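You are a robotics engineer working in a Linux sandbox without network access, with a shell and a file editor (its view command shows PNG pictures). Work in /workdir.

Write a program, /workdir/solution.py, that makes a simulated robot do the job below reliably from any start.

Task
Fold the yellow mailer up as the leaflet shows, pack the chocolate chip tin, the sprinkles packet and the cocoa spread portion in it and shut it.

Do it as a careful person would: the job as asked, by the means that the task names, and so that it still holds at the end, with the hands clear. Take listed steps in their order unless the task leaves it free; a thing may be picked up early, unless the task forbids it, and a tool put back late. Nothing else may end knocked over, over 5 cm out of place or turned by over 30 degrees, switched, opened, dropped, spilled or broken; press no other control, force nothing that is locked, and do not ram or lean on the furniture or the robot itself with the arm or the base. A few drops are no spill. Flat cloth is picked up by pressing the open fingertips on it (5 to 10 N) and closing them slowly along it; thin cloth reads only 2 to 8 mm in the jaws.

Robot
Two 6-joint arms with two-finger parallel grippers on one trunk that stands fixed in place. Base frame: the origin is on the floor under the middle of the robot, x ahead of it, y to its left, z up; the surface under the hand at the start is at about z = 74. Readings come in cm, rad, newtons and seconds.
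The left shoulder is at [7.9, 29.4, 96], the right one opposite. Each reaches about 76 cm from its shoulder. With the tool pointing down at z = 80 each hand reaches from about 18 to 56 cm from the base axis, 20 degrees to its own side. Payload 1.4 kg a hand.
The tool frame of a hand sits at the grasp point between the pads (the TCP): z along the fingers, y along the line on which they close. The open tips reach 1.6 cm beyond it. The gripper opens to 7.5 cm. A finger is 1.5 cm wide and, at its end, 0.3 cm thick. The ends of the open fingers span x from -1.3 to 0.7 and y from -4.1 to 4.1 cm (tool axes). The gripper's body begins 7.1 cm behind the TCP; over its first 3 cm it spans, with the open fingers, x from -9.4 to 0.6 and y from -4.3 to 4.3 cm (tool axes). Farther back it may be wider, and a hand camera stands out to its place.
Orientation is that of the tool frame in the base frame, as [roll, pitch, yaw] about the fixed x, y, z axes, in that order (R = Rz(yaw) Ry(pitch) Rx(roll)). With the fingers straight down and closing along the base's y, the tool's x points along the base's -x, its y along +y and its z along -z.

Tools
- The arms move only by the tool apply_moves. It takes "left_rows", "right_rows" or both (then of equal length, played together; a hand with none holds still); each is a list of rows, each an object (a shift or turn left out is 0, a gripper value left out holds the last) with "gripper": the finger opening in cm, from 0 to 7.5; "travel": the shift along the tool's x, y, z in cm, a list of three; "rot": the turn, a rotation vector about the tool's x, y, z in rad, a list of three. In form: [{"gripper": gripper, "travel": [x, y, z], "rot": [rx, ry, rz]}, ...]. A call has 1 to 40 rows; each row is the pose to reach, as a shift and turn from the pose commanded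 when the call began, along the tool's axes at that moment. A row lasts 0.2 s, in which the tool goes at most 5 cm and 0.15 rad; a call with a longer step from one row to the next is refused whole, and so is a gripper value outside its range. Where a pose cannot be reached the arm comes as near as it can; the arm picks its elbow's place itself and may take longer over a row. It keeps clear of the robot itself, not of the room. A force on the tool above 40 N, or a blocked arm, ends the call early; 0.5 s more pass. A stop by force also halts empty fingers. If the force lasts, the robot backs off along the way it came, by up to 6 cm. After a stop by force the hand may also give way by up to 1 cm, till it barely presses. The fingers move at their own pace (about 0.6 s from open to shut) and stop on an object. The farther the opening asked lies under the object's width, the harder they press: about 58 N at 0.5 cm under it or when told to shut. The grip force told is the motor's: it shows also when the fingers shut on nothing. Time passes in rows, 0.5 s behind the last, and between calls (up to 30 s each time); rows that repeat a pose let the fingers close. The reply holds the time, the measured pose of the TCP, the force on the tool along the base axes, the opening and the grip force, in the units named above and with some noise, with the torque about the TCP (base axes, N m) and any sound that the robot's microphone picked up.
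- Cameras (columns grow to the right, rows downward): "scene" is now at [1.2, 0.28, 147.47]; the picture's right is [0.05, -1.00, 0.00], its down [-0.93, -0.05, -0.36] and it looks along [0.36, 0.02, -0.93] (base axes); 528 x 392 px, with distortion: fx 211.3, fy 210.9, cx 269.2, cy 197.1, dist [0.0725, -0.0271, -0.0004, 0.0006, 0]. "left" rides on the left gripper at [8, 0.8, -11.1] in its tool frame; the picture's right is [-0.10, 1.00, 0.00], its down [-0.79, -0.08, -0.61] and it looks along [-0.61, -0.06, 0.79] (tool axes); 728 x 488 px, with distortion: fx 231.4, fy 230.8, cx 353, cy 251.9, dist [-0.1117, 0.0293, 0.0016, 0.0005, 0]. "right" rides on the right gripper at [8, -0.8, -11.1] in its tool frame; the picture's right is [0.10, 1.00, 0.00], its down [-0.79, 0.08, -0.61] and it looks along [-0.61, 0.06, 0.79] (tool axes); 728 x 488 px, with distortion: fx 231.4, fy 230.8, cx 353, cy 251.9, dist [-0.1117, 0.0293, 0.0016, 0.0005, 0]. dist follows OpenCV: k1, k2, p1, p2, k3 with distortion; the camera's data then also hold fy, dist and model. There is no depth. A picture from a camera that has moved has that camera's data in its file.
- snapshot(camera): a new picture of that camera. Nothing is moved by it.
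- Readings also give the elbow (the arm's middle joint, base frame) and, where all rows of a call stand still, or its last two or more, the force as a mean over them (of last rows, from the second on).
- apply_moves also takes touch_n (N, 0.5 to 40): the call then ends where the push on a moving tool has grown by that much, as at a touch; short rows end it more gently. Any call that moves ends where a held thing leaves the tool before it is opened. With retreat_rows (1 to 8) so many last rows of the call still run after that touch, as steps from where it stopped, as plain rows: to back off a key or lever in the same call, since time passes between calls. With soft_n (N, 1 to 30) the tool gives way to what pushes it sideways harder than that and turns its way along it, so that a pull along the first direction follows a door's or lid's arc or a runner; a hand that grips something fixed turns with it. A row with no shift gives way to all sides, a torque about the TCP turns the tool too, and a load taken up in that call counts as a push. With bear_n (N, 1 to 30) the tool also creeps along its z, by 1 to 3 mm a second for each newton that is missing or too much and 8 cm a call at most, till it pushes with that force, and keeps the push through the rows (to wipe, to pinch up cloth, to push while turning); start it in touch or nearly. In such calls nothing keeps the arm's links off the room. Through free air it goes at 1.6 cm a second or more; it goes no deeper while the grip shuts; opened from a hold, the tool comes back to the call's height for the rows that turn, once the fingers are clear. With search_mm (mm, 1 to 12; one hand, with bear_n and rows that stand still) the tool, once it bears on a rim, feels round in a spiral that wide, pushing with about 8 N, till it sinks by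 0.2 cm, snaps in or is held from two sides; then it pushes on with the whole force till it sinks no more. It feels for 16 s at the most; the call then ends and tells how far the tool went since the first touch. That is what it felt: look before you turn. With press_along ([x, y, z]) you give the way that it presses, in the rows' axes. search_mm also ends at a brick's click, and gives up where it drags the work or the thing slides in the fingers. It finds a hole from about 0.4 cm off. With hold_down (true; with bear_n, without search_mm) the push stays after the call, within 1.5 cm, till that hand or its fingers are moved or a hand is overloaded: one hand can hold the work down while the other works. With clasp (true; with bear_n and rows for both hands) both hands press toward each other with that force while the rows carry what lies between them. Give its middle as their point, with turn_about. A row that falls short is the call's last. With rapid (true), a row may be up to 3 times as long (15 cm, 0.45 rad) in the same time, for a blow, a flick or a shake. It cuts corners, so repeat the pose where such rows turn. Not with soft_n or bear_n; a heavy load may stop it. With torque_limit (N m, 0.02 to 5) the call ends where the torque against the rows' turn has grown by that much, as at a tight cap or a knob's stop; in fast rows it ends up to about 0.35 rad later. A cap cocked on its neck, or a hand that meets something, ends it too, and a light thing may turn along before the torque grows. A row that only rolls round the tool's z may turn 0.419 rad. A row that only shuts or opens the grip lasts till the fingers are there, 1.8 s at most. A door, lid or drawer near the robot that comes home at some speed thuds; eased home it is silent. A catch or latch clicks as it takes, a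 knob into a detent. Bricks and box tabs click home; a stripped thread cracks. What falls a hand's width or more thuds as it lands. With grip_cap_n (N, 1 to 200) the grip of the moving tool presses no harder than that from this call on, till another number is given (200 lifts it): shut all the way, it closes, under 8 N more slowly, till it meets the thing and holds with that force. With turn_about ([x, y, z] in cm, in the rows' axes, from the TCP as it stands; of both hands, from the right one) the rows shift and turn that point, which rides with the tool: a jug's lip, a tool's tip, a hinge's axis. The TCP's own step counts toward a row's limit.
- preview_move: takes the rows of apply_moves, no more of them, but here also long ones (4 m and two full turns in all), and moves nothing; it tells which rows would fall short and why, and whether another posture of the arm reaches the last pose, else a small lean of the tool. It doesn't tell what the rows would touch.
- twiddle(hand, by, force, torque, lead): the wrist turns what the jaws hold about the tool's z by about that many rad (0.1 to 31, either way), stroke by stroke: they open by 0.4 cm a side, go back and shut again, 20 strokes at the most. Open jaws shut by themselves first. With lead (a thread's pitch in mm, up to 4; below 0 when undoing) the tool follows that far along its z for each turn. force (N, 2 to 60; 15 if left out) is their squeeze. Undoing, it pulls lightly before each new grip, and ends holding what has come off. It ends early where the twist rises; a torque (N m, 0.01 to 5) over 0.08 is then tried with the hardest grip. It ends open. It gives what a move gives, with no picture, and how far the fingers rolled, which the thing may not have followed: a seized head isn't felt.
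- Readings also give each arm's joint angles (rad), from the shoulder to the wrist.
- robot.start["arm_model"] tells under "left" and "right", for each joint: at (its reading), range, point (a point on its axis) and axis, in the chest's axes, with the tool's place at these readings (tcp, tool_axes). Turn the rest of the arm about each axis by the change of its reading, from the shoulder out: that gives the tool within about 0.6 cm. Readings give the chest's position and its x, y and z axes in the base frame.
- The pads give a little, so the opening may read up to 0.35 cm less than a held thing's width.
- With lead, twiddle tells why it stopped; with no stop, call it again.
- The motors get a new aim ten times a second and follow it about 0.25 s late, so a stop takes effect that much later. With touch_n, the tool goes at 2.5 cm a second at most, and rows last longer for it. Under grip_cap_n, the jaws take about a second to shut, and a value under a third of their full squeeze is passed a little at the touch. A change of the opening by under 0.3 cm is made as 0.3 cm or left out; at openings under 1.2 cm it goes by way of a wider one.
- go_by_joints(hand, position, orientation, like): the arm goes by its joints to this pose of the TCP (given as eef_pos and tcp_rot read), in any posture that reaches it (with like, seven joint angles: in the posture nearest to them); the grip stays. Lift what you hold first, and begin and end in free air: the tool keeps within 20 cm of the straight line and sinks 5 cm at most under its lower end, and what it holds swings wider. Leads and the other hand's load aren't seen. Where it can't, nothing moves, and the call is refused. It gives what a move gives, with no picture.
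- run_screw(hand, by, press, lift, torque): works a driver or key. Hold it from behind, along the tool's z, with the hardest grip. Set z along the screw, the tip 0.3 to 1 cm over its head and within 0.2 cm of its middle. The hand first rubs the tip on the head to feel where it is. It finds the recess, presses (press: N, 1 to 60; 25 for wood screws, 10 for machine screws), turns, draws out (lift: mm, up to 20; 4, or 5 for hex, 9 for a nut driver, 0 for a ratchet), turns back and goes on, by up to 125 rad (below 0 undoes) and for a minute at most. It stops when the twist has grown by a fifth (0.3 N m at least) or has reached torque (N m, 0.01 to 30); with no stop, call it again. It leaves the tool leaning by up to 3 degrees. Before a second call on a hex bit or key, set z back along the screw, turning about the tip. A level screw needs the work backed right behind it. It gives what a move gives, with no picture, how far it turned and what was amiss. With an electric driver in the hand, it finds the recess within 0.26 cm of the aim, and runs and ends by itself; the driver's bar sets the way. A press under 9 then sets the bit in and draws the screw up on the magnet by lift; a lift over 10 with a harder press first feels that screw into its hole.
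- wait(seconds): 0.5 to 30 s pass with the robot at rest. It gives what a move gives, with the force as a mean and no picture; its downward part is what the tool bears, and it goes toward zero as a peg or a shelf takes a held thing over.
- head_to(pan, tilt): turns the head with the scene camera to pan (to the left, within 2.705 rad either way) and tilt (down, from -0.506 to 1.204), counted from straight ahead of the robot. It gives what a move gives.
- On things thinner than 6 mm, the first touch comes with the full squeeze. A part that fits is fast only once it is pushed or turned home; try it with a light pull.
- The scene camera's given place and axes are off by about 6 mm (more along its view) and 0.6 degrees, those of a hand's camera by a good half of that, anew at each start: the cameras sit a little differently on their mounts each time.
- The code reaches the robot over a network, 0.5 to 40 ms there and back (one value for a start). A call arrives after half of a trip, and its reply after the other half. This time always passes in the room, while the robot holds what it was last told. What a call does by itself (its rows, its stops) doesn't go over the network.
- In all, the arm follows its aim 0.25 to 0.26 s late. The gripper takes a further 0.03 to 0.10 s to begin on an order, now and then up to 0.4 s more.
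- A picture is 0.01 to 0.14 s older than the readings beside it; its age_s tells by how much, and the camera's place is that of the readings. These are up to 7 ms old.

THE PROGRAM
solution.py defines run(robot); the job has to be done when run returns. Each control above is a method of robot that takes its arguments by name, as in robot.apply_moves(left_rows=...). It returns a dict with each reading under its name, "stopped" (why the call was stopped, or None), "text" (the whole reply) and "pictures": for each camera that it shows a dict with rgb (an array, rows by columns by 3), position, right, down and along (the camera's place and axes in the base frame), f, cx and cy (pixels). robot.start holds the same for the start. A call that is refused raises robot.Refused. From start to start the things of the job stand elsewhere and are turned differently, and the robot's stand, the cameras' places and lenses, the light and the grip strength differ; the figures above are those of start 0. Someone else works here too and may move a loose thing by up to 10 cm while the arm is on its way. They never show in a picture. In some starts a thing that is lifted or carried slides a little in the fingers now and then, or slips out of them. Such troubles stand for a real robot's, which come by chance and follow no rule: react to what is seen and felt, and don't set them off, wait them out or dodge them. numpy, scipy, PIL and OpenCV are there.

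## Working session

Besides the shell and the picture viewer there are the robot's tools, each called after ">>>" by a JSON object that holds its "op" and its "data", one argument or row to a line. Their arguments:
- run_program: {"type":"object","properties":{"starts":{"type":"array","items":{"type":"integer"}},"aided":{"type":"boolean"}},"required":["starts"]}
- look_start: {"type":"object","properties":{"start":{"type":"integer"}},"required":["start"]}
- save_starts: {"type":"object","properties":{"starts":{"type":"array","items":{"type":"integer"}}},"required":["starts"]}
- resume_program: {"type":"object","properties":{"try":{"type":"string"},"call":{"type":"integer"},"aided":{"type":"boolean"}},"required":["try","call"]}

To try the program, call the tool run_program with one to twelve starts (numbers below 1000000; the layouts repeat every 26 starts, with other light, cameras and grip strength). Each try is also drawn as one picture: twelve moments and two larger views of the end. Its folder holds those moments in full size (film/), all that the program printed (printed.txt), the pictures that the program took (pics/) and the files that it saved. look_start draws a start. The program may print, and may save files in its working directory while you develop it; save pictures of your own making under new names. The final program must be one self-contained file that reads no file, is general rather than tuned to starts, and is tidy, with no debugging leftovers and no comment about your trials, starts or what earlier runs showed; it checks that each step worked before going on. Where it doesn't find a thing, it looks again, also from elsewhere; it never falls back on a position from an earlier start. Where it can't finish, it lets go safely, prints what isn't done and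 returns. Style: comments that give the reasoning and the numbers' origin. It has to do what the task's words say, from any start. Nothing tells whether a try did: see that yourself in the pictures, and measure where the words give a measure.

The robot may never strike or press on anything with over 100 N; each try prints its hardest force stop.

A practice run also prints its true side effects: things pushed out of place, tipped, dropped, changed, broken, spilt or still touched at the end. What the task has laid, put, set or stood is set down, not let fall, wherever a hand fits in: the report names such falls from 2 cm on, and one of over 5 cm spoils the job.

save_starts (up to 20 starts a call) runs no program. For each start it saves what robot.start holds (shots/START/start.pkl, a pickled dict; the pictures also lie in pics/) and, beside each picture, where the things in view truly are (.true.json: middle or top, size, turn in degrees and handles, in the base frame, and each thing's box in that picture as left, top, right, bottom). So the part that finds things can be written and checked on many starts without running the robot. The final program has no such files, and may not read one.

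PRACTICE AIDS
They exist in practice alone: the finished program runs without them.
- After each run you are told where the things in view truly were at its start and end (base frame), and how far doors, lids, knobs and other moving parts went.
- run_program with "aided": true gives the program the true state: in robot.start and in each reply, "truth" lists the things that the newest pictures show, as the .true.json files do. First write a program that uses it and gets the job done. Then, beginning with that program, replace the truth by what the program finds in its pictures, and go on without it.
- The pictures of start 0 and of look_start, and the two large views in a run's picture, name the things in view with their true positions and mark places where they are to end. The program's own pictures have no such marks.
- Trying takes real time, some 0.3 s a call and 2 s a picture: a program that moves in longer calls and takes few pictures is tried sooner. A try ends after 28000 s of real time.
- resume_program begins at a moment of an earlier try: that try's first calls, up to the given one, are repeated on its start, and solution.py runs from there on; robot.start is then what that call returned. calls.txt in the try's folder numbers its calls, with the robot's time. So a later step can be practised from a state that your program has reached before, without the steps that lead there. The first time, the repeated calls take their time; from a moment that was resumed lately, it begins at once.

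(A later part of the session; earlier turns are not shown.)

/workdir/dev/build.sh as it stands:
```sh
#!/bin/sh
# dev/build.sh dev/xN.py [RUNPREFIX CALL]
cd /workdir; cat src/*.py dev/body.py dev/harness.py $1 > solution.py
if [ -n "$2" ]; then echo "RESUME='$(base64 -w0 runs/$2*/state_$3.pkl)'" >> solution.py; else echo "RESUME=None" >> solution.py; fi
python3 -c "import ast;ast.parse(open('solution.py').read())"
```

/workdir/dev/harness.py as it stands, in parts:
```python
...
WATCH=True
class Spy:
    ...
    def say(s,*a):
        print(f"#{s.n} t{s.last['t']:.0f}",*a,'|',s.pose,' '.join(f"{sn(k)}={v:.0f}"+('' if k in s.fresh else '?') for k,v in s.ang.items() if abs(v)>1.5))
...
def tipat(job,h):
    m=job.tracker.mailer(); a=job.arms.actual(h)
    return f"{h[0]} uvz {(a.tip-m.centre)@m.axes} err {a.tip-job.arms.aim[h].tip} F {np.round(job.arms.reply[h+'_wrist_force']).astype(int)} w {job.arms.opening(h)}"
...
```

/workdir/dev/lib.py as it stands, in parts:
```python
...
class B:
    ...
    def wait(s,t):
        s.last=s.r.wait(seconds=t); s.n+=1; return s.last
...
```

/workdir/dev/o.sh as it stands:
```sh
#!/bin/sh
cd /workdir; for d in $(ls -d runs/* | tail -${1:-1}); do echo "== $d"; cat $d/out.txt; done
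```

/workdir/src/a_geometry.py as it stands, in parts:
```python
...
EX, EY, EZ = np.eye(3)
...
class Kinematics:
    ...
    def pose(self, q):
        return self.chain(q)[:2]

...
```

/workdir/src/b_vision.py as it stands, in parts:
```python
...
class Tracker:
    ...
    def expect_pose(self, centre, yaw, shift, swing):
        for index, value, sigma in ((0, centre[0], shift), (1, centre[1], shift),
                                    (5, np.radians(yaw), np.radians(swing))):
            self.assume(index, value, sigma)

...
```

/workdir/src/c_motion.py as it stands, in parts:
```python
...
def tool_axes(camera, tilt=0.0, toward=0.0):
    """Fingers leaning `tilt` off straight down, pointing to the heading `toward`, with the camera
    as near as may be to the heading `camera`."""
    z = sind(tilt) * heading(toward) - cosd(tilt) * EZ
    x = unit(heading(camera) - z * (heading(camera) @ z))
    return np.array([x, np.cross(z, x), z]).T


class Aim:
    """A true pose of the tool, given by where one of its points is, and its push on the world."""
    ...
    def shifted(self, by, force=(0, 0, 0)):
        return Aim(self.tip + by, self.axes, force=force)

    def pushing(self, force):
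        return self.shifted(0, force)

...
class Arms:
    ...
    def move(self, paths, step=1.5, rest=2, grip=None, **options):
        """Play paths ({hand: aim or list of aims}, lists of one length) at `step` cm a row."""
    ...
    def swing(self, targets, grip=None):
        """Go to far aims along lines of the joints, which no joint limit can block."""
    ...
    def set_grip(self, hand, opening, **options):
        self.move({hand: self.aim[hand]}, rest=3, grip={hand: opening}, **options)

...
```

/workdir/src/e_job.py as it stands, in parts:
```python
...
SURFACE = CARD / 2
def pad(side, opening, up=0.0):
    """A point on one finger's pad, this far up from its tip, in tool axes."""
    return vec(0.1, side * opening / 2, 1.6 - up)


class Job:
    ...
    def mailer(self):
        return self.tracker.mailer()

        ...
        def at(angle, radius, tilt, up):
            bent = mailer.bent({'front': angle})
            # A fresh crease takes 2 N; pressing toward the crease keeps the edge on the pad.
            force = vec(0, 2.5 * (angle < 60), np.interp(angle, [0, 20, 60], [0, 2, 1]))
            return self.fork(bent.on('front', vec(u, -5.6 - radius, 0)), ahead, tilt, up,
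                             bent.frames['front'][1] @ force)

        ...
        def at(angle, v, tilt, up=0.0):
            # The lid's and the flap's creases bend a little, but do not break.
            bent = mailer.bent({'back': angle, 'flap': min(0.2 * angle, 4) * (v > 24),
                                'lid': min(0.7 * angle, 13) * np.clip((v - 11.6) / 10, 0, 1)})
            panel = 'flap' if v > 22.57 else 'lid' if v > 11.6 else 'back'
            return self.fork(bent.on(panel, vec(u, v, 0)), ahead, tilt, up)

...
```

```bash
cd /workdir; sh dev/o.sh
```

```text
== runs/029_start4
   moved 34 ['fold_front', 'let_go', 'move'] ([35.1, -0.1, 83.2], -89.0, 20)
#34 t98 fold_front est [34.43  0.15] -90.1 front=83 | ([35.1, -0.1, 83.2], -89.0, 20) front=82
   moved 35 ['stand_by', 'swing', 'move'] ([36.0, -1.2, 74.1], -83.0, 0)
   moved 42 ['_run_code', 'carry', 'move'] ([40.8, 5.8, 74.2], -155.0, 0)
   moved 54 ['_run_code', 'carry', 'move'] ([50.7, 3.7, 74.1], 90.0, 0)
    x=f(*a,**k); est(job,n,*[y for y in a if isinstance(y,(str,int))]); return x
  File "solution.py", line 986, in carry
    self.leave_wall(hand, u)
  File "solution.py", line 955, in leave_wall
    self.arms.move({hand: path[0]}, rest=2, grip={hand: 5.0})
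  File "solution.py", line 707, in move
    rows[hand] += [self.command_for(hand, self.aim[hand].toward(aim, (i + 1) / count))
  File "solution.py", line 688, in command_for
    raise Failed(f'the {hand} hand cannot reach {aim.tip.round()}')
<run_path>.Failed: the left hand cannot reach [57.  4. 77.]

#55 t141 end | ([50.7, 3.8, 74.1], 90.0, 0) front=105
```

```bash
cd /workdir
cat > dev/x8.py <<'E'
def trial(job):
    global WATCH; WATCH=False
    A,T,r=job.arms,job.tracker,job.robot; h='left'
    for w,F,R in[(w,F,tool_axes(180,48,-75)) for w,F in((0.7,14),(0.7,20),(0.7,28),(0,10),(0,14),(0,20))]+[(0,25,tool_axes(140,35,-40))]:
        T.expect_pose(r.pose[0],r.pose[1],.2,1)
        aim=Aim(job.mailer.at(-2.5,1.5,SURFACE),R,pad(np.sign(-R[2,1]),w))
        A.swing({h:aim.shifted(3*EZ)},grip={h:w}); A.move({h:[aim.shifted(.5*EZ),aim.pushing(-F*EZ)]},step=1); t=tipat(job,h); r.wait(seconds=8)
        A.move({h:[aim,aim.shifted(2.5*EZ)]}); r.say(w,F,t)
        if r.pose[0][2]>74.3: A.move({h:aim.shifted(.7*EZ)}); A.set_grip(h,2); A.move({h:aim.shifted(-3*R[:,2])}); r.say('freed')
E
sh dev/build.sh dev/x8.py 025_start4 21
```

```text
(no output)
```

>>> {"op": "resume_program", "data": {
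  "try": "runs/025_start4",
  "call": 21,
  "aided": true
}}

```text
start 4: the program ran to its end; ended at 95 s after 10 calls; force stops 1, the hardest at 41 N; side effects: tb box is still touched; picture: runs/030_start4/film.png
truly, at the start (base frame, cm): yellow mailer middle [42.9, 2.3, 74.1], turned -93.0 degrees; chocolate chip tin middle [49.0, -20.5, 75.1], turned -142.0 degrees; yellow mailer inside top [43.3, 2.3, 74.2], turned -93.0 degrees; sprinkles packet middle [42.1, -30.5, 75.0], turned 30.0 degrees; cocoa spread portion middle [40.4, 35.2, 74.9], turned -142.0 degrees; yellow mailer right front ear middle [33.8, -9.0, 74.1], turned to -0.0 degrees (shut 90.0, open 0.0); yellow mailer right wall top middle [42.0, -13.5, 74.1], turned to 0.0 degrees (shut 90.0, open 0.0); yellow mailer right outer wall middle [42.2, -10.2, 74.1], turned to -0.0 degrees (shut 90.0, open 0.0); yellow mailer right inner wall middle [41.8, -16.6, 74.1], turned to 0.0 degrees (shut 90.0, open 0.0); yellow mailer left front ear middle [35.1, 14.6, 74.1], turned to -0.0 degrees (shut 90.0, open 0.0); yellow mailer front wall middle [34.3, 2.8, 74.1], turned to 0.0 degrees (shut 90.0, open 0.0); yellow mailer left outer wall middle [43.6, 14.9, 74.1], turned to -0.0 degrees (shut 90.0, open 0.0); yellow mailer left wall top middle [43.8, 18.2, 74.1], turned to 0.0 degrees (shut 90.0, open 0.0); yellow mailer left inner wall middle [44.0, 21.3, 74.1], turned to 0.0 degrees (shut 90.0, open 0.0); yellow mailer right back ear middle [50.7, -9.9, 74.1], turned to 0.0 degrees (shut 90.0, open 0.0); yellow mailer back wall middle [51.5, 1.9, 74.1], turned to -0.0 degrees (shut 90.0, open 0.0)
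truly, at the end (base frame, cm): yellow mailer middle [34.9, -0.6, 74.5], turned -91.0 degrees; chocolate chip tin middle [49.0, -20.5, 75.1], turned -142.0 degrees; yellow mailer inside top [35.3, -0.6, 74.5], turned -91.0 degrees; sprinkles packet middle [34.2, -29.9, 75.0], turned 27.0 degrees; cocoa spread portion middle [40.4, 35.2, 74.9], turned -142.0 degrees; yellow mailer left outer wall middle [35.1, 12.0, 74.5], turned to 0.6 degrees (shut 90.0, open 0.0); yellow mailer back wall middle [43.5, -0.7, 74.1], turned to 3.6 degrees (shut 90.0, open 0.0); yellow mailer front wall middle [26.3, -0.4, 75.0], turned to 0.3 degrees (shut 90.0, open 0.0); yellow mailer left back ear middle [43.5, 11.1, 74.1], turned to 1.1 degrees (shut 90.0, open 0.0); yellow mailer left wall top middle [35.1, 15.2, 74.5], turned to 0.0 degrees (shut 90.0, open 0.0); yellow mailer left front ear middle [26.6, 11.4, 75.0], turned to 0.1 degrees (shut 90.0, open 0.0); yellow mailer left inner wall middle [35.2, 18.4, 74.6], turned to 0.1 degrees (shut 90.0, open 0.0); yellow mailer lid middle [51.9, -0.9, 74.1], turned to 0.1 degrees (shut 90.0, open 0.0); yellow mailer right outer wall middle [34.7, -13.2, 74.5], turned to 0.1 degrees (shut 90.0, open 0.0); yellow mailer right back ear middle [43.1, -12.5, 74.1], turned to 0.6 degrees (shut 90.0, open 0.0); yellow mailer left lid wing middle [52.3, 10.1, 74.2], turned to 1.1 degrees (shut 90.0, open 0.0)
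truly, parts that move: yellow mailer right front ear turns from 90 (shut) to 0 (open) degrees: -0 at the start, -0 to -0 on the way, 0 at the end; yellow mailer right wall top turns from 90 (shut) to 0 (open) degrees: 0 at the start, -0.1 to 0 on the way, -0.1 at the end; yellow mailer right outer wall turns from 90 (shut) to 0 (open) degrees: -0 at the start, -0 to 0.1 on the way, 0.1 at the end; yellow mailer right inner wall turns from 90 (shut) to 0 (open) degrees: 0 at the start, 0 to 0.1 on the way, 0.1 at the end; yellow mailer left front ear turns from 90 (shut) to 0 (open) degrees: -0 at the start, -0 to 0.1 on the way, 0.1 at the end; yellow mailer front wall turns from 90 (shut) to 0 (open) degrees: 0 at the start, 0 to 0.3 on the way, 0.3 at the end; yellow mailer left outer wall turns from 90 (shut) to 0 (open) degrees: -0 at the start, -0 to 0.6 on the way, 0.6 at the end; yellow mailer left wall top turns from 90 (shut) to 0 (open) degrees: 0 at the start, -0.1 to 0 on the way, 0 at the end
```

```bash
cd /workdir; sh dev/o.sh
```

```text
== runs/030_start4
#25 t76 0.7 14 l uvz [-2.44  0.96  0.21] err [-0.54  0.18 -0.12] F [-1  3 20] w 0.51 | ([34.7, 0.0, 74.1], -90.0, 0) 
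#29 t91 0.7 20 l uvz [-2.4   1.14  0.1 ] err [-0.36  0.14 -0.23] F [-2  2 23] w 0.46 | ([34.7, -0.3, 74.1], -90.0, 0) 
   ! 31 stopped in row 11 (left hand): the force on the tool passed its limit at 41 N (the readings are from after the stop); the commanded pose is now the measured one ['stops so far: 1, the hardest at 41 N', 'stopped in row 11 (left hand): the force on the tool passed its limit at 41 N (the readings are from after the stop); the commanded pose is now the measured one']
Traceback (most recent call last):
  File "solution.py", line 1182, in run
    try: trial(job)
  File "solution.py", line 1191, in trial
    A.swing({h:aim.shifted(3*EZ)},grip={h:w}); A.move({h:[aim.shifted(.5*EZ),aim.pushing(-F*EZ)]},step=1); t=tipat(job,h); r.wait(seconds=8)
  File "solution.py", line 712, in move
    self.play(rows, grip or {}, options)
  File "solution.py", line 746, in play
    raise Failed(self.reply['stopped'] or 'an arm fell short of its path')
<run_path>.Failed: stopped in row 11 (left hand): the force on the tool passed its limit at 41 N (the readings are from after the stop); the commanded pose is now the measured one

#31 t95 end | ([34.9, -0.6, 74.5], -91.0, 4) back=4
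```

```bash
cd /workdir && wc -l src/* dev/*.py && cat src/a_geometry.py
```

```text
   243 src/a_geometry.py
   328 src/b_vision.py
   243 src/c_motion.py
   254 src/e_job.py
    46 dev/body.py
    13 dev/e10.py
    19 dev/e11.py
    16 dev/e2.py
    24 dev/e3.py
    18 dev/e4.py
    19 dev/e5.py
    30 dev/e6.py
    34 dev/e7.py
    20 dev/e8.py
    21 dev/e9.py
    16 dev/guard_an.py
    70 dev/harness.py
    35 dev/kin.py
    90 dev/lib.py
    19 dev/mont.py
     6 dev/off.py
    26 dev/sim.py
     9 dev/t1.py
    21 dev/t10.py
    18 dev/t11.py
    20 dev/t12.py
    11 dev/t13.py
    13 dev/t2.py
    16 dev/t3.py
     8 dev/t4.py
    11 dev/t5.py
    15 dev/t6.py
    48 dev/t7.py
    36 dev/t8.py
    15 dev/t9.py
    12 dev/vis.py
    21 dev/x1.py
    21 dev/x2.py
    19 dev/x3.py
     8 dev/x4.py
    18 dev/x5.py
    20 dev/x6.py
     7 dev/x7.py
     9 dev/x8.py
  1966 total
import cmath
import math

import cv2
import numpy as np
from scipy.ndimage import map_coordinates
from scipy.spatial.transform import Rotation

# Units are cm, N and degrees; joint angles and rotation vectors are in rad.
TABLE = 74.0
HANDS = ('left', 'right')
EX, EY, EZ = np.eye(3)


class Failed(Exception):
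    """A step could not be made to work."""


def vec(*values):
    return np.array(values, float)


def unit(v):
    return v / (np.linalg.norm(v, axis=-1, keepdims=True) + 1e-12)


def rotv(w):
    angle = np.sqrt(w[0] * w[0] + w[1] * w[1] + w[2] * w[2])
    if angle < 1e-12:
        return np.eye(3)
    x, y, z = np.asarray(w) / angle
    k = np.array([[0, -z, y], [z, 0, -x], [-y, x, 0]])
    return np.eye(3) + np.sin(angle) * k + (1 - np.cos(angle)) * k @ k


def logr(rot):
    return Rotation.from_matrix(rot).as_rotvec()


def turn(axis, degrees):
    return rotv(np.radians(degrees) * np.asarray(axis))


def wrap(degrees):
    return (degrees + 180.0) % 360.0 - 180.0


def sind(degrees):
    return np.sin(np.radians(degrees))


def cosd(degrees):
    return np.cos(np.radians(degrees))


def heading(degrees):
    return vec(cosd(degrees), sind(degrees), 0)


def bearing(v):
    return np.degrees(np.arctan2(v[1], v[0]))


class Kinematics:
    """One arm, as robot.start['arm_model'] gives it."""
    JOINTS = [0, 1, 3, 4, 5, 6]     # the third of the seven readings never moves

    def __init__(self, start, hand):
        model = start['arm_model'][hand]
        origin, axes = np.array(start['chest position']), np.array(start['chest axes'])
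        self.zero = np.array(model['at'])[self.JOINTS]
        self.limits = np.array(model['range'])[self.JOINTS]
        self.points = np.array(model['point'])[self.JOINTS] @ axes + origin
        self.axes = unit(np.array(model['axis'])[self.JOINTS] @ axes)
        self.tcp = np.array(model['tcp']) @ axes + origin
        self.tool = Rotation.from_matrix((np.array(model['tool_axes']) @ axes).T).as_matrix()
        # For the closed-form solution: joints 2 to 4 swing in one upright plane, in which points are
        # complex numbers, and the last two axes cross in the wrist.
        up = self.axes[0] * np.sign(self.axes[0][2])
        self.plane = np.array([unit(np.cross(self.axes[1], up)), self.axes[1], up])
        wrist = self.points[5] + self.axes[5] * ((self.points[4] - self.points[5]) @ self.axes[5])
        self.wrist_in_tool = (wrist - self.tcp) @ self.tool
        self.knots = [complex(*(self.plane @ (p - self.points[0]))[::2])
                      for p in (*self.points[1:4], wrist)]
        self.hand = self.plane @ self.tool
        self.fifth = self.plane @ self.axes[4]

    def chain(self, q):
        """TCP, tool axes, and each joint's point and axis."""
        rot, shift, points, axes = np.eye(3), np.zeros(3), [], []
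        for point, axis, angle in zip(self.points, self.axes, q - self.zero):
            points.append(rot @ point + shift)
            axes.append(rot @ axis)
            step = rotv(axis * angle)
            shift = shift + rot @ (point - step @ point)
            rot = rot @ step
        return rot @ self.tcp + shift, rot @ self.tool, np.array(points), np.array(axes)

    def pose(self, q):
        return self.chain(q)[:2]

    def jacobian(self, q):
        p, rot, points, axes = self.chain(q)
        return p, rot, np.vstack([np.cross(axes, p - points).T, axes.T])

    def solve(self, p, rot):
        """Joint angles for a pose, and the room left to the nearest limit (below 0: out of reach)."""
        x, y, z = self.plane @ (p + rot @ self.wrist_in_tool - self.points[0])
        swing = math.atan2(y, x)
        hand = rotv((0, 0, -swing)) @ self.plane @ rot
        pitch = complex(*hand[::2, 2]) / complex(*self.hand[::2, 2])
        pitch /= abs(pitch) + 1e-12
        shoulder, elbow, cuff, wrist = self.knots
        upper, fore = elbow - shoulder, cuff - elbow
        span = complex(math.hypot(x, y), z) + (cuff - wrist) * pitch - shoulder
        cos = (abs(span) ** 2 - abs(upper) ** 2 - abs(fore) ** 2) / (2 * abs(upper) * abs(fore))
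        bend = cmath.rect(1, -math.acos(min(1, max(-1, cos)))) / (fore / upper) * abs(fore / upper)
        lift = cmath.phase(span / (upper + fore * bend))
        fifth = complex(*self.fifth[::2]) * pitch
        across, before = hand[0] * fifth.real + hand[2] * fifth.imag, self.fifth @ self.hand
        q = self.zero + (
            swing * np.sign(self.axes[0][2]), -lift, -cmath.phase(bend),
            lift + cmath.phase(bend) - cmath.phase(pitch),
            (math.asin(min(1, max(-1, hand[1, 2]))) - math.asin(self.hand[1, 2]))
            * np.sign(np.cross(self.fifth, self.hand[:, 2])[1]),
            (math.atan2(before[1], before[0]) - math.atan2(across[1], across[0]))
            * np.sign(self.axes[5] @ self.tool[:, 2]))
        middle = self.limits.mean(1)
        q = (q - middle + np.pi) % (2 * np.pi) - np.pi + middle
        return q, min((q - self.limits[:, 0]).min(), (self.limits[:, 1] - q).min(), 3 * (0.95 - cos))


# ---------------------------------------------------------------- the mailer
# The blank, measured in rectified hand-camera pictures. Its frame lies in the middle of the floor
# panel: u runs along the length, v toward the lid. Paired panels are keyed by (name, sign of u).
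CARD = 0.15
HALF_LENGTH, HALF_DEPTH, HEIGHT = 9.57, 5.6, 6.0


def lay_out_blank():
    """For each panel: its parent, a point of its crease, the way it sticks out, its outline."""
    def both(half):
        return half + [(-u, v) for u, v in half[::-1]]

    panels = {
        'floor': (None, (0, 0), (0, 1), both([(9.57, -5.6), (9.57, 5.6)])),
        'front': ('floor', (0, -5.6), (0, -1), both([(9.35, -11.5), (9.35, -5.6)])),
        'back': ('floor', (0, 5.6), (0, 1), both([(9.35, 5.6), (9.35, 11.6)])),
        'lid': ('back', (0, 11.6), (0, 1), both([(8.75, 11.6), (8.75, 22.57)])),
        'flap': ('lid', (0, 22.57), (0, 1),
                 both([(8.17, 22.57), (8.17, 26.2), (7.6, 27.5), (6.3, 28.08)])),
    }
    ear = [(9.35, 5.8), (13.9, 5.8), (14.3, 6.2), (14.3, 9.83), (11.93, 11.23), (9.35, 11.42)]
    wing = [(8.75, 11.75), (10, 12.05), (11, 12.67), (12, 13.67), (13, 15), (13.77, 16.4),
            (13.77, 20.27), (8.75, 22)]
    for s in (1, -1):
        for name, parent, outline in (
                ('front ear', 'front', [(u, -v) for u, v in ear]),
                ('back ear', 'back', ear),
                ('wing', 'lid', wing),
                ('outer', 'floor', [(9.57, -5.63), (15.6, -5.63), (15.6, 5.63), (9.57, 5.63)]),
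                ('rim', ('outer', s), [(15.6, -5.33), (16.05, -5.33), (16.05, 5.33), (15.6, 5.33)]),
                ('inner', ('rim', s),
                 [(16.05, -5.33), (21.8, -5.08), (21.8, 5.08), (16.05, 5.33)])):
            panels[name, s] = (parent, (s * outline[0][0], 0), (s, 0),
                               [(s * u, v) for u, v in outline])
    return panels


class Panel:
    def __init__(self, parent, crease, out, outline):
        self.parent = parent
        self.crease, self.out = vec(*crease, 0), vec(*out, 0)
        self.axis = np.cross(self.out, EZ)      # a positive angle folds the panel up
        corners = np.c_[np.array(outline, float), np.zeros(len(outline))]
        if np.cross(corners[1] - corners[0], corners[2] - corners[1])[2] < 0:
            corners = corners[::-1]
        self.corners = corners
        self.sides = np.roll(corners, -1, 0) - corners
        self.normals = unit(np.cross(self.sides, EZ))
        self.offsets = (self.normals * corners).sum(1)


PANELS = {name: Panel(*spec) for name, spec in lay_out_blank().items()}
HINGES = list(PANELS)[1:]


def lineage(name):
    """The hinges that move a panel."""
    return [] if name == 'floor' else lineage(PANELS[name].parent) + [name]


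class Mailer:
    """The blank at a place, with its creases at given angles."""

    def __init__(self, centre, axes, angles):
        self.centre, self.axes, self.angles = centre, axes, angles
        self.yaw = bearing(axes[:, 0])
        self.frames = {'floor': (centre, axes)}
        for name in HINGES:
            panel = PANELS[name]
            origin, rot = self.frames[panel.parent]
            folded = rot @ turn(panel.axis, angles[name])
            self.frames[name] = (origin + (rot - folded) @ panel.crease, folded)

    def at(self, u, v, z=0.0):
        return self.centre + self.axes @ vec(u, v, z)

    def on(self, name, points):
        """Where points of a panel, given as they lie in the flat blank, now are."""
        origin, rot = self.frames[name]
        return origin + np.asarray(points, float) @ rot.T

    def outline(self, name):
        return self.on(name, PANELS[name].corners)

    def bent(self, angles):
        return Mailer(self.centre, self.axes, {**self.angles, **angles})

    def moved(self, centre, yaw):
        return Mailer(vec(centre[0], centre[1], self.centre[2]), turn(EZ, yaw), self.angles)

    def distance(self, points):
        """From each point to the nearest panel."""
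        nearest = np.full(len(points), np.inf)
        for name, panel in PANELS.items():
            origin, rot = self.frames[name]
            local = (points - origin) @ rot
            beside = np.maximum((local @ panel.normals.T - panel.offsets).max(1), 0)
            nearest = np.minimum(nearest, np.hypot(beside, local[:, 2]))
        return nearest

    def trace(self, eye, targets):
        """The first panel (-1: none) on the ray to each target, and its depth (the target's is 1)."""
        first, depth = np.full(len(targets), -1), np.full(len(targets), np.inf)
        for i, (name, panel) in enumerate(PANELS.items()):
            origin, rot = self.frames[name]
            start, rays = (eye - origin) @ rot, (targets - eye) @ rot
            t = -start[2] / np.where(abs(rays[:, 2]) < 1e-9, 1e-9, rays[:, 2])
            inside = ((start + t[:, None] * rays) @ panel.normals.T <= panel.offsets).all(1)
            hit = inside & (t > 0) & (t < depth)
            first[hit], depth[hit] = i, t[hit]
        return first, depth
```

```bash
cd /workdir && cat src/c_motion.py
```

```text
# ---------------------------------------------------------------- moving
TIP = vec(0.1, 0, 1.6)      # the end of the shut fingers, in tool axes
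OPEN, SHUT = 7.5, 0.0
SIDE = {'left': 1, 'right': -1}
OTHER = {'left': 'right', 'right': 'left'}


def hand_balls(opening):
    """The hand as balls (x, y, z, radius) in tool axes, measured in the cameras' pictures."""
    finger = [(0.1, 0.15, 1.2, 0.5), (-0.3, 0.25, 0.3, 0.8), (-0.6, 0.4, -0.9, 1.1),
              (-0.7, 0.6, -2.5, 1.2), (-2.7, 0.6, -2.5, 1.1), (-0.7, 1, -4.5, 1.3),
              (-3.2, 1, -4.5, 1.3), (-5.6, 1, -4.7, 1.3)]
    half = max(2.7, opening / 2 + 0.9)
    return np.array([(x, side * (opening / 2 + y), z, r) for x, y, z, r in finger for side in (1, -1)]
                    + [(x, y, -7.5, 1.8) for x in (-0.9, -4.4, -7.8) for y in (-half, 0, half)]
                    + [(-4.4, 0, z, 3) for z in (-11, -14, -17)]
                    + [(2, 0, -12.3, 0.8), (5, 0, -12.3, 0.8), (9, 0, -12.3, 2.1)])


def tool_axes(camera, tilt=0.0, toward=0.0):
    """Fingers leaning `tilt` off straight down, pointing to the heading `toward`, with the camera
    as near as may be to the heading `camera`."""
    z = sind(tilt) * heading(toward) - cosd(tilt) * EZ
    x = unit(heading(camera) - z * (heading(camera) @ z))
    return np.array([x, np.cross(z, x), z]).T


class Aim:
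    """A true pose of the tool, given by where one of its points is, and its push on the world."""

    def __init__(self, place, axes, point=TIP, force=(0, 0, 0)):
        self.p, self.axes, self.force = place - axes @ point, axes, np.array(force, float)

    @property
    def tip(self):
        return self.p + self.axes @ TIP

    def shifted(self, by, force=(0, 0, 0)):
        return Aim(self.tip + by, self.axes, force=force)

    def pushing(self, force):
        return self.shifted(0, force)

    def toward(self, other, t):
        return Aim(self.tip + t * (other.tip - self.tip),
                   self.axes @ rotv(t * logr(self.axes.T @ other.axes)),
                   force=self.force + t * (other.force - self.force))


def stand_by_aim(hand):
    """Up and aside, out of the head camera's view of the work."""
    return Aim(vec(33, 38 * SIDE[hand], 95), tool_axes(180))


class Arms:
    """Moves the hands to true poses. The joints are springs with friction, so each command lies
    beyond its aim by the friction's lag and by the stretch that gives the wanted push."""
    STIFFNESS = vec(80, 80, 80, 10, 10, 10)     # N m per rad, from pressing on the table
    LAG = np.radians([0.3, 0.85, 0.6, 0.5, 0.5, 0.42])      # of a joint behind its last motion

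    def __init__(self, robot, tracker):
        self.robot, self.tracker, self.reply = robot, tracker, robot.start
        self.command, self.aim, self.way, self.bias, self.goal = {}, {}, {}, {}, {}
        for hand in HANDS:
            self.way[hand] = np.zeros(6)
            self.start_afresh(hand)

    def joints(self, hand):
        return np.array(self.reply[hand + '_joint angles'])[Kinematics.JOINTS]

    def opening(self, hand):
        return self.reply[hand + '_width']

    def actual(self, hand):
        force = self.aim[hand].force if hand in self.aim else np.zeros(3)
        p, rot, _ = self.tracker.tool(hand, self.joints(hand), force)
        return Aim(p, rot, np.zeros(3))

    def start_afresh(self, hand):
        """After a call that ended early, the command is about where the arm is."""
        self.goal[hand], self.bias[hand] = self.joints(hand), np.zeros(6)
        self.command[hand] = self.tracker.kin[hand].pose(self.goal[hand] + self.LAG * self.way[hand])
        self.aim[hand] = self.actual(hand)

    def room(self, hand, aims):
        """The least room to the joints' limits over these aims, in rad."""
        return min(self.tracker.joints_for(hand, aim.p, aim.axes)[1] for aim in aims)

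    def balls(self, hand, q, opening):
        """The hand, the wrist's two motors and the forearm as balls in the base frame."""
        kin, balls = self.tracker.kin[hand], hand_balls(opening)
        p, rot, _ = self.tracker.tool(hand, q)
        _, _, points, axes = kin.chain(q)
        wrist = p + rot @ kin.wrist_in_tool
        back = axes[4] * np.sign((points[3] - wrist) @ axes[4])
        arm = [wrist + 3 * back, wrist + 6.5 * back] + [
            points[3] + t * (points[2] - points[3]) for t in np.arange(0, 0.8, 0.15)]
        return np.r_[p + balls[:, :3] @ rot.T, arm], np.r_[balls[:, 3], [3.3] * len(arm)]

    def clearance(self, hand, q, opening, mailer, other=None):
        """The gap to the mailer, the other arm, the things on the table (none is over 2.5 cm high)
        and the plate that the arms stand on (it reaches to x = 16.3 and z = 86)."""
        points, radii = self.balls(hand, q, opening)
        other = OTHER[hand], self.goal[OTHER[hand]] if other is None else other
        theirs, their_radii = self.balls(*other, self.opening(other[0]))
        gaps = (mailer.distance(points), points[:, 2] - TABLE - 1,
                np.hypot(np.maximum(points[:, 0] - 16.3, 0), np.maximum(points[:, 2] - 86, 0)),
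                (np.linalg.norm(points[:, None] - theirs, axis=-1) - their_radii).min(1))
        return (np.min(gaps, 0) - radii).min()

    def command_for(self, hand, aim):
        kin = self.tracker.kin[hand]
        q, room = self.tracker.joints_for(hand, aim.p, aim.axes, aim.force)
        if room < -0.02:
            raise Failed(f'the {hand} hand cannot reach {aim.tip.round()}')
        self.way[hand] = np.clip(self.way[hand] + (q - self.goal[hand]) / np.radians(0.3), -1, 1)
        self.goal[hand] = q
        _, rot, jac = kin.jacobian(q)
        torque = (jac[:3].T @ aim.force + jac[3:].T @ np.cross(rot @ TIP, aim.force)) / 100
        q = q + torque / self.STIFFNESS + self.LAG * self.way[hand] + self.bias[hand]
        return kin.pose(np.clip(q, kin.limits[:, 0] + 0.01, kin.limits[:, 1] - 0.01))

    def move(self, paths, step=1.5, rest=2, grip=None, **options):
        """Play paths ({hand: aim or list of aims}, lists of one length) at `step` cm a row."""
        paths = {hand: path if isinstance(path, list) else [path] for hand, path in paths.items()}
        rows = {hand: [] for hand in paths}
        for aims in zip(*paths.values()):
            count = max(max(np.linalg.norm(aim.tip - self.aim[hand].tip) / step,
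                            np.linalg.norm(logr(self.aim[hand].axes.T @ aim.axes)) / 0.11,
                            np.linalg.norm(aim.force - self.aim[hand].force) / 4, 1)
                        for hand, aim in zip(paths, aims))
            count = math.ceil(count - 1e-6)
            for hand, aim in zip(paths, aims):
                rows[hand] += [self.command_for(hand, self.aim[hand].toward(aim, (i + 1) / count))
                               for i in range(count)]
                self.aim[hand] = aim
        for hand in rows:
            rows[hand] += rows[hand][-1:] * rest
        self.play(rows, grip or {}, options)

    def play(self, rows, grip, options):
        """Send commanded poses, split so that no row and no call is too long."""
        fine, last = {hand: [] for hand in rows}, dict(self.command)
        for poses in zip(*rows.values()):
            steps = {hand: (p - last[hand][0], logr(last[hand][1].T @ rot))
                     for hand, (p, rot) in zip(rows, poses)}
            count = max(int(max(np.linalg.norm(d) / 4.8, np.linalg.norm(w) / 0.145)) + 1
                        for d, w in steps.values())
            for hand, (d, w) in steps.items():
                p, rot = last[hand]
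                fine[hand] += [(p + d * t, rot @ rotv(w * t)) for t in np.arange(1, count + 1) / count]
                last[hand] = fine[hand][-1]
        total, done = len(next(iter(fine.values()))), 0
        while done < total:
            # A call's turn is a rotation vector, which must stay short of half a turn.
            count = min(40, total - done)
            while any(np.linalg.norm(logr(self.command[hand][1].T @ rot)) > 2.5
                      for hand in fine for _, rot in fine[hand][done:done + count]):
                count -= 1
            call = {}
            for hand in fine:
                p0, rot0 = self.command[hand]
                jaws = {'gripper': float(grip[hand])} if hand in grip else {}
                call[hand + '_rows'] = [
                    {'travel': ((p - p0) @ rot0).tolist(), 'rot': logr(rot0.T @ rot).tolist(), **jaws}
                    for p, rot in fine[hand][done:done + count]]
                self.command[hand] = fine[hand][done + count - 1]
            self.reply, done = self.robot.apply_moves(**call, **options), done + count
            text = self.reply['text']
            if self.reply['stopped'] or 'out of reach' in text or 'would meet' in text:
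                for hand in fine:
                    self.start_afresh(hand)
                raise Failed(self.reply['stopped'] or 'an arm fell short of its path')

    def settle(self, hand, within=0.15):
        """Nudge the joints until the fingertips are this near their aim (in free air)."""
        aim = self.aim[hand]
        for _ in range(4):
            if np.linalg.norm(self.actual(hand).tip - aim.tip) < within:
                break
            self.goal[hand] = self.tracker.joints_for(hand, aim.p, aim.axes, aim.force)[0]
            error = self.goal[hand] - self.joints(hand)
            off = abs(error) > np.radians([0.08, 0.08, 0.08, 0.25, 0.25, 0.5])
            onward = off & (error * self.way[hand] > 0.9 * abs(error))
            self.bias[hand] = np.clip(self.bias[hand] + 0.7 * error * onward, -0.02, 0.02)
            self.way[hand] = np.where(off, np.sign(error), self.way[hand])
            self.move({hand: aim}, rest=1)

    def route(self, hand, aim, opening, mailer):
        """Joint angles on the way to an aim: straight if that is clear, else over or around."""
        def joints(pose):
            q, room = self.tracker.joints_for(hand, pose.p, pose.axes)
            return q if room > -0.02 else None

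        start, end = self.goal[hand], joints(aim)
        if end is None:
            raise Failed(f'the {hand} hand cannot reach {aim.tip.round()}')
        here, aside = self.aim[hand], stand_by_aim(hand)
        middle = Aim(*self.tracker.tool(hand, (start + end) / 2)[:2], np.zeros(3))
        detours = [[]]
        for by in (5, 10, 15):
            for way in (EZ, vec(0, 0.8 * SIDE[hand], 0.6), vec(-0.7, 0, 0.7)):
                out, back = here.shifted(by * way), aim.shifted(by * way)
                detours += [[middle.shifted(by * way)], [out, back], [out, aside, back]]
        enough = min([2.5] + [self.clearance(hand, q, opening, mailer) - 0.3 for q in (start, end)])
        best = (-np.inf, None)
        for detour in detours:
            knots = [start] + [q for q in map(joints, detour) if q is not None] + [end]
            path = [a + (b - a) * t for a, b in zip(knots, knots[1:]) for t in np.linspace(
                0, 1, math.ceil((abs(b - a) / vec(6, 8, 8, 10, 9, 9)).max() * 88) + 2)[1:]]
            gap = min(self.clearance(hand, q, opening, mailer) for q in path)
            if gap > best[0]:
                best = (gap, path)
            if gap >= enough:
                break
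        return best[1]

    def swing(self, targets, grip=None):
        """Go to far aims along lines of the joints, which no joint limit can block."""
        mailer, grip = self.tracker.mailer(), grip or {}
        paths = {hand: self.route(hand, aim, max(self.opening(hand), grip.get(hand, 0)), mailer)
                 for hand, aim in targets.items()}
        count = max(map(len, paths.values()))
        for hand, path in paths.items():
            self.bias[hand] *= 0.5
            paths[hand] = ([Aim(*self.tracker.tool(hand, q)[:2], np.zeros(3)) for q in path[:-1]]
                           + [targets[hand]] * (count - len(path) + 1))
        self.move(paths, step=4.5, grip=grip)

    def set_grip(self, hand, opening, **options):
        self.move({hand: self.aim[hand]}, rest=3, grip={hand: opening}, **options)

    def view(self, camera):
        picture = self.robot.snapshot(camera=camera)['pictures'][camera]
        if camera == 'scene':
            view = View(camera, picture)
        else:
            view = View(camera, picture, (self.joints(camera), self.aim[camera].force))
            self.tracker.new_posture(camera, self.joints(camera))
        self.tracker.place(view)
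        return view
```

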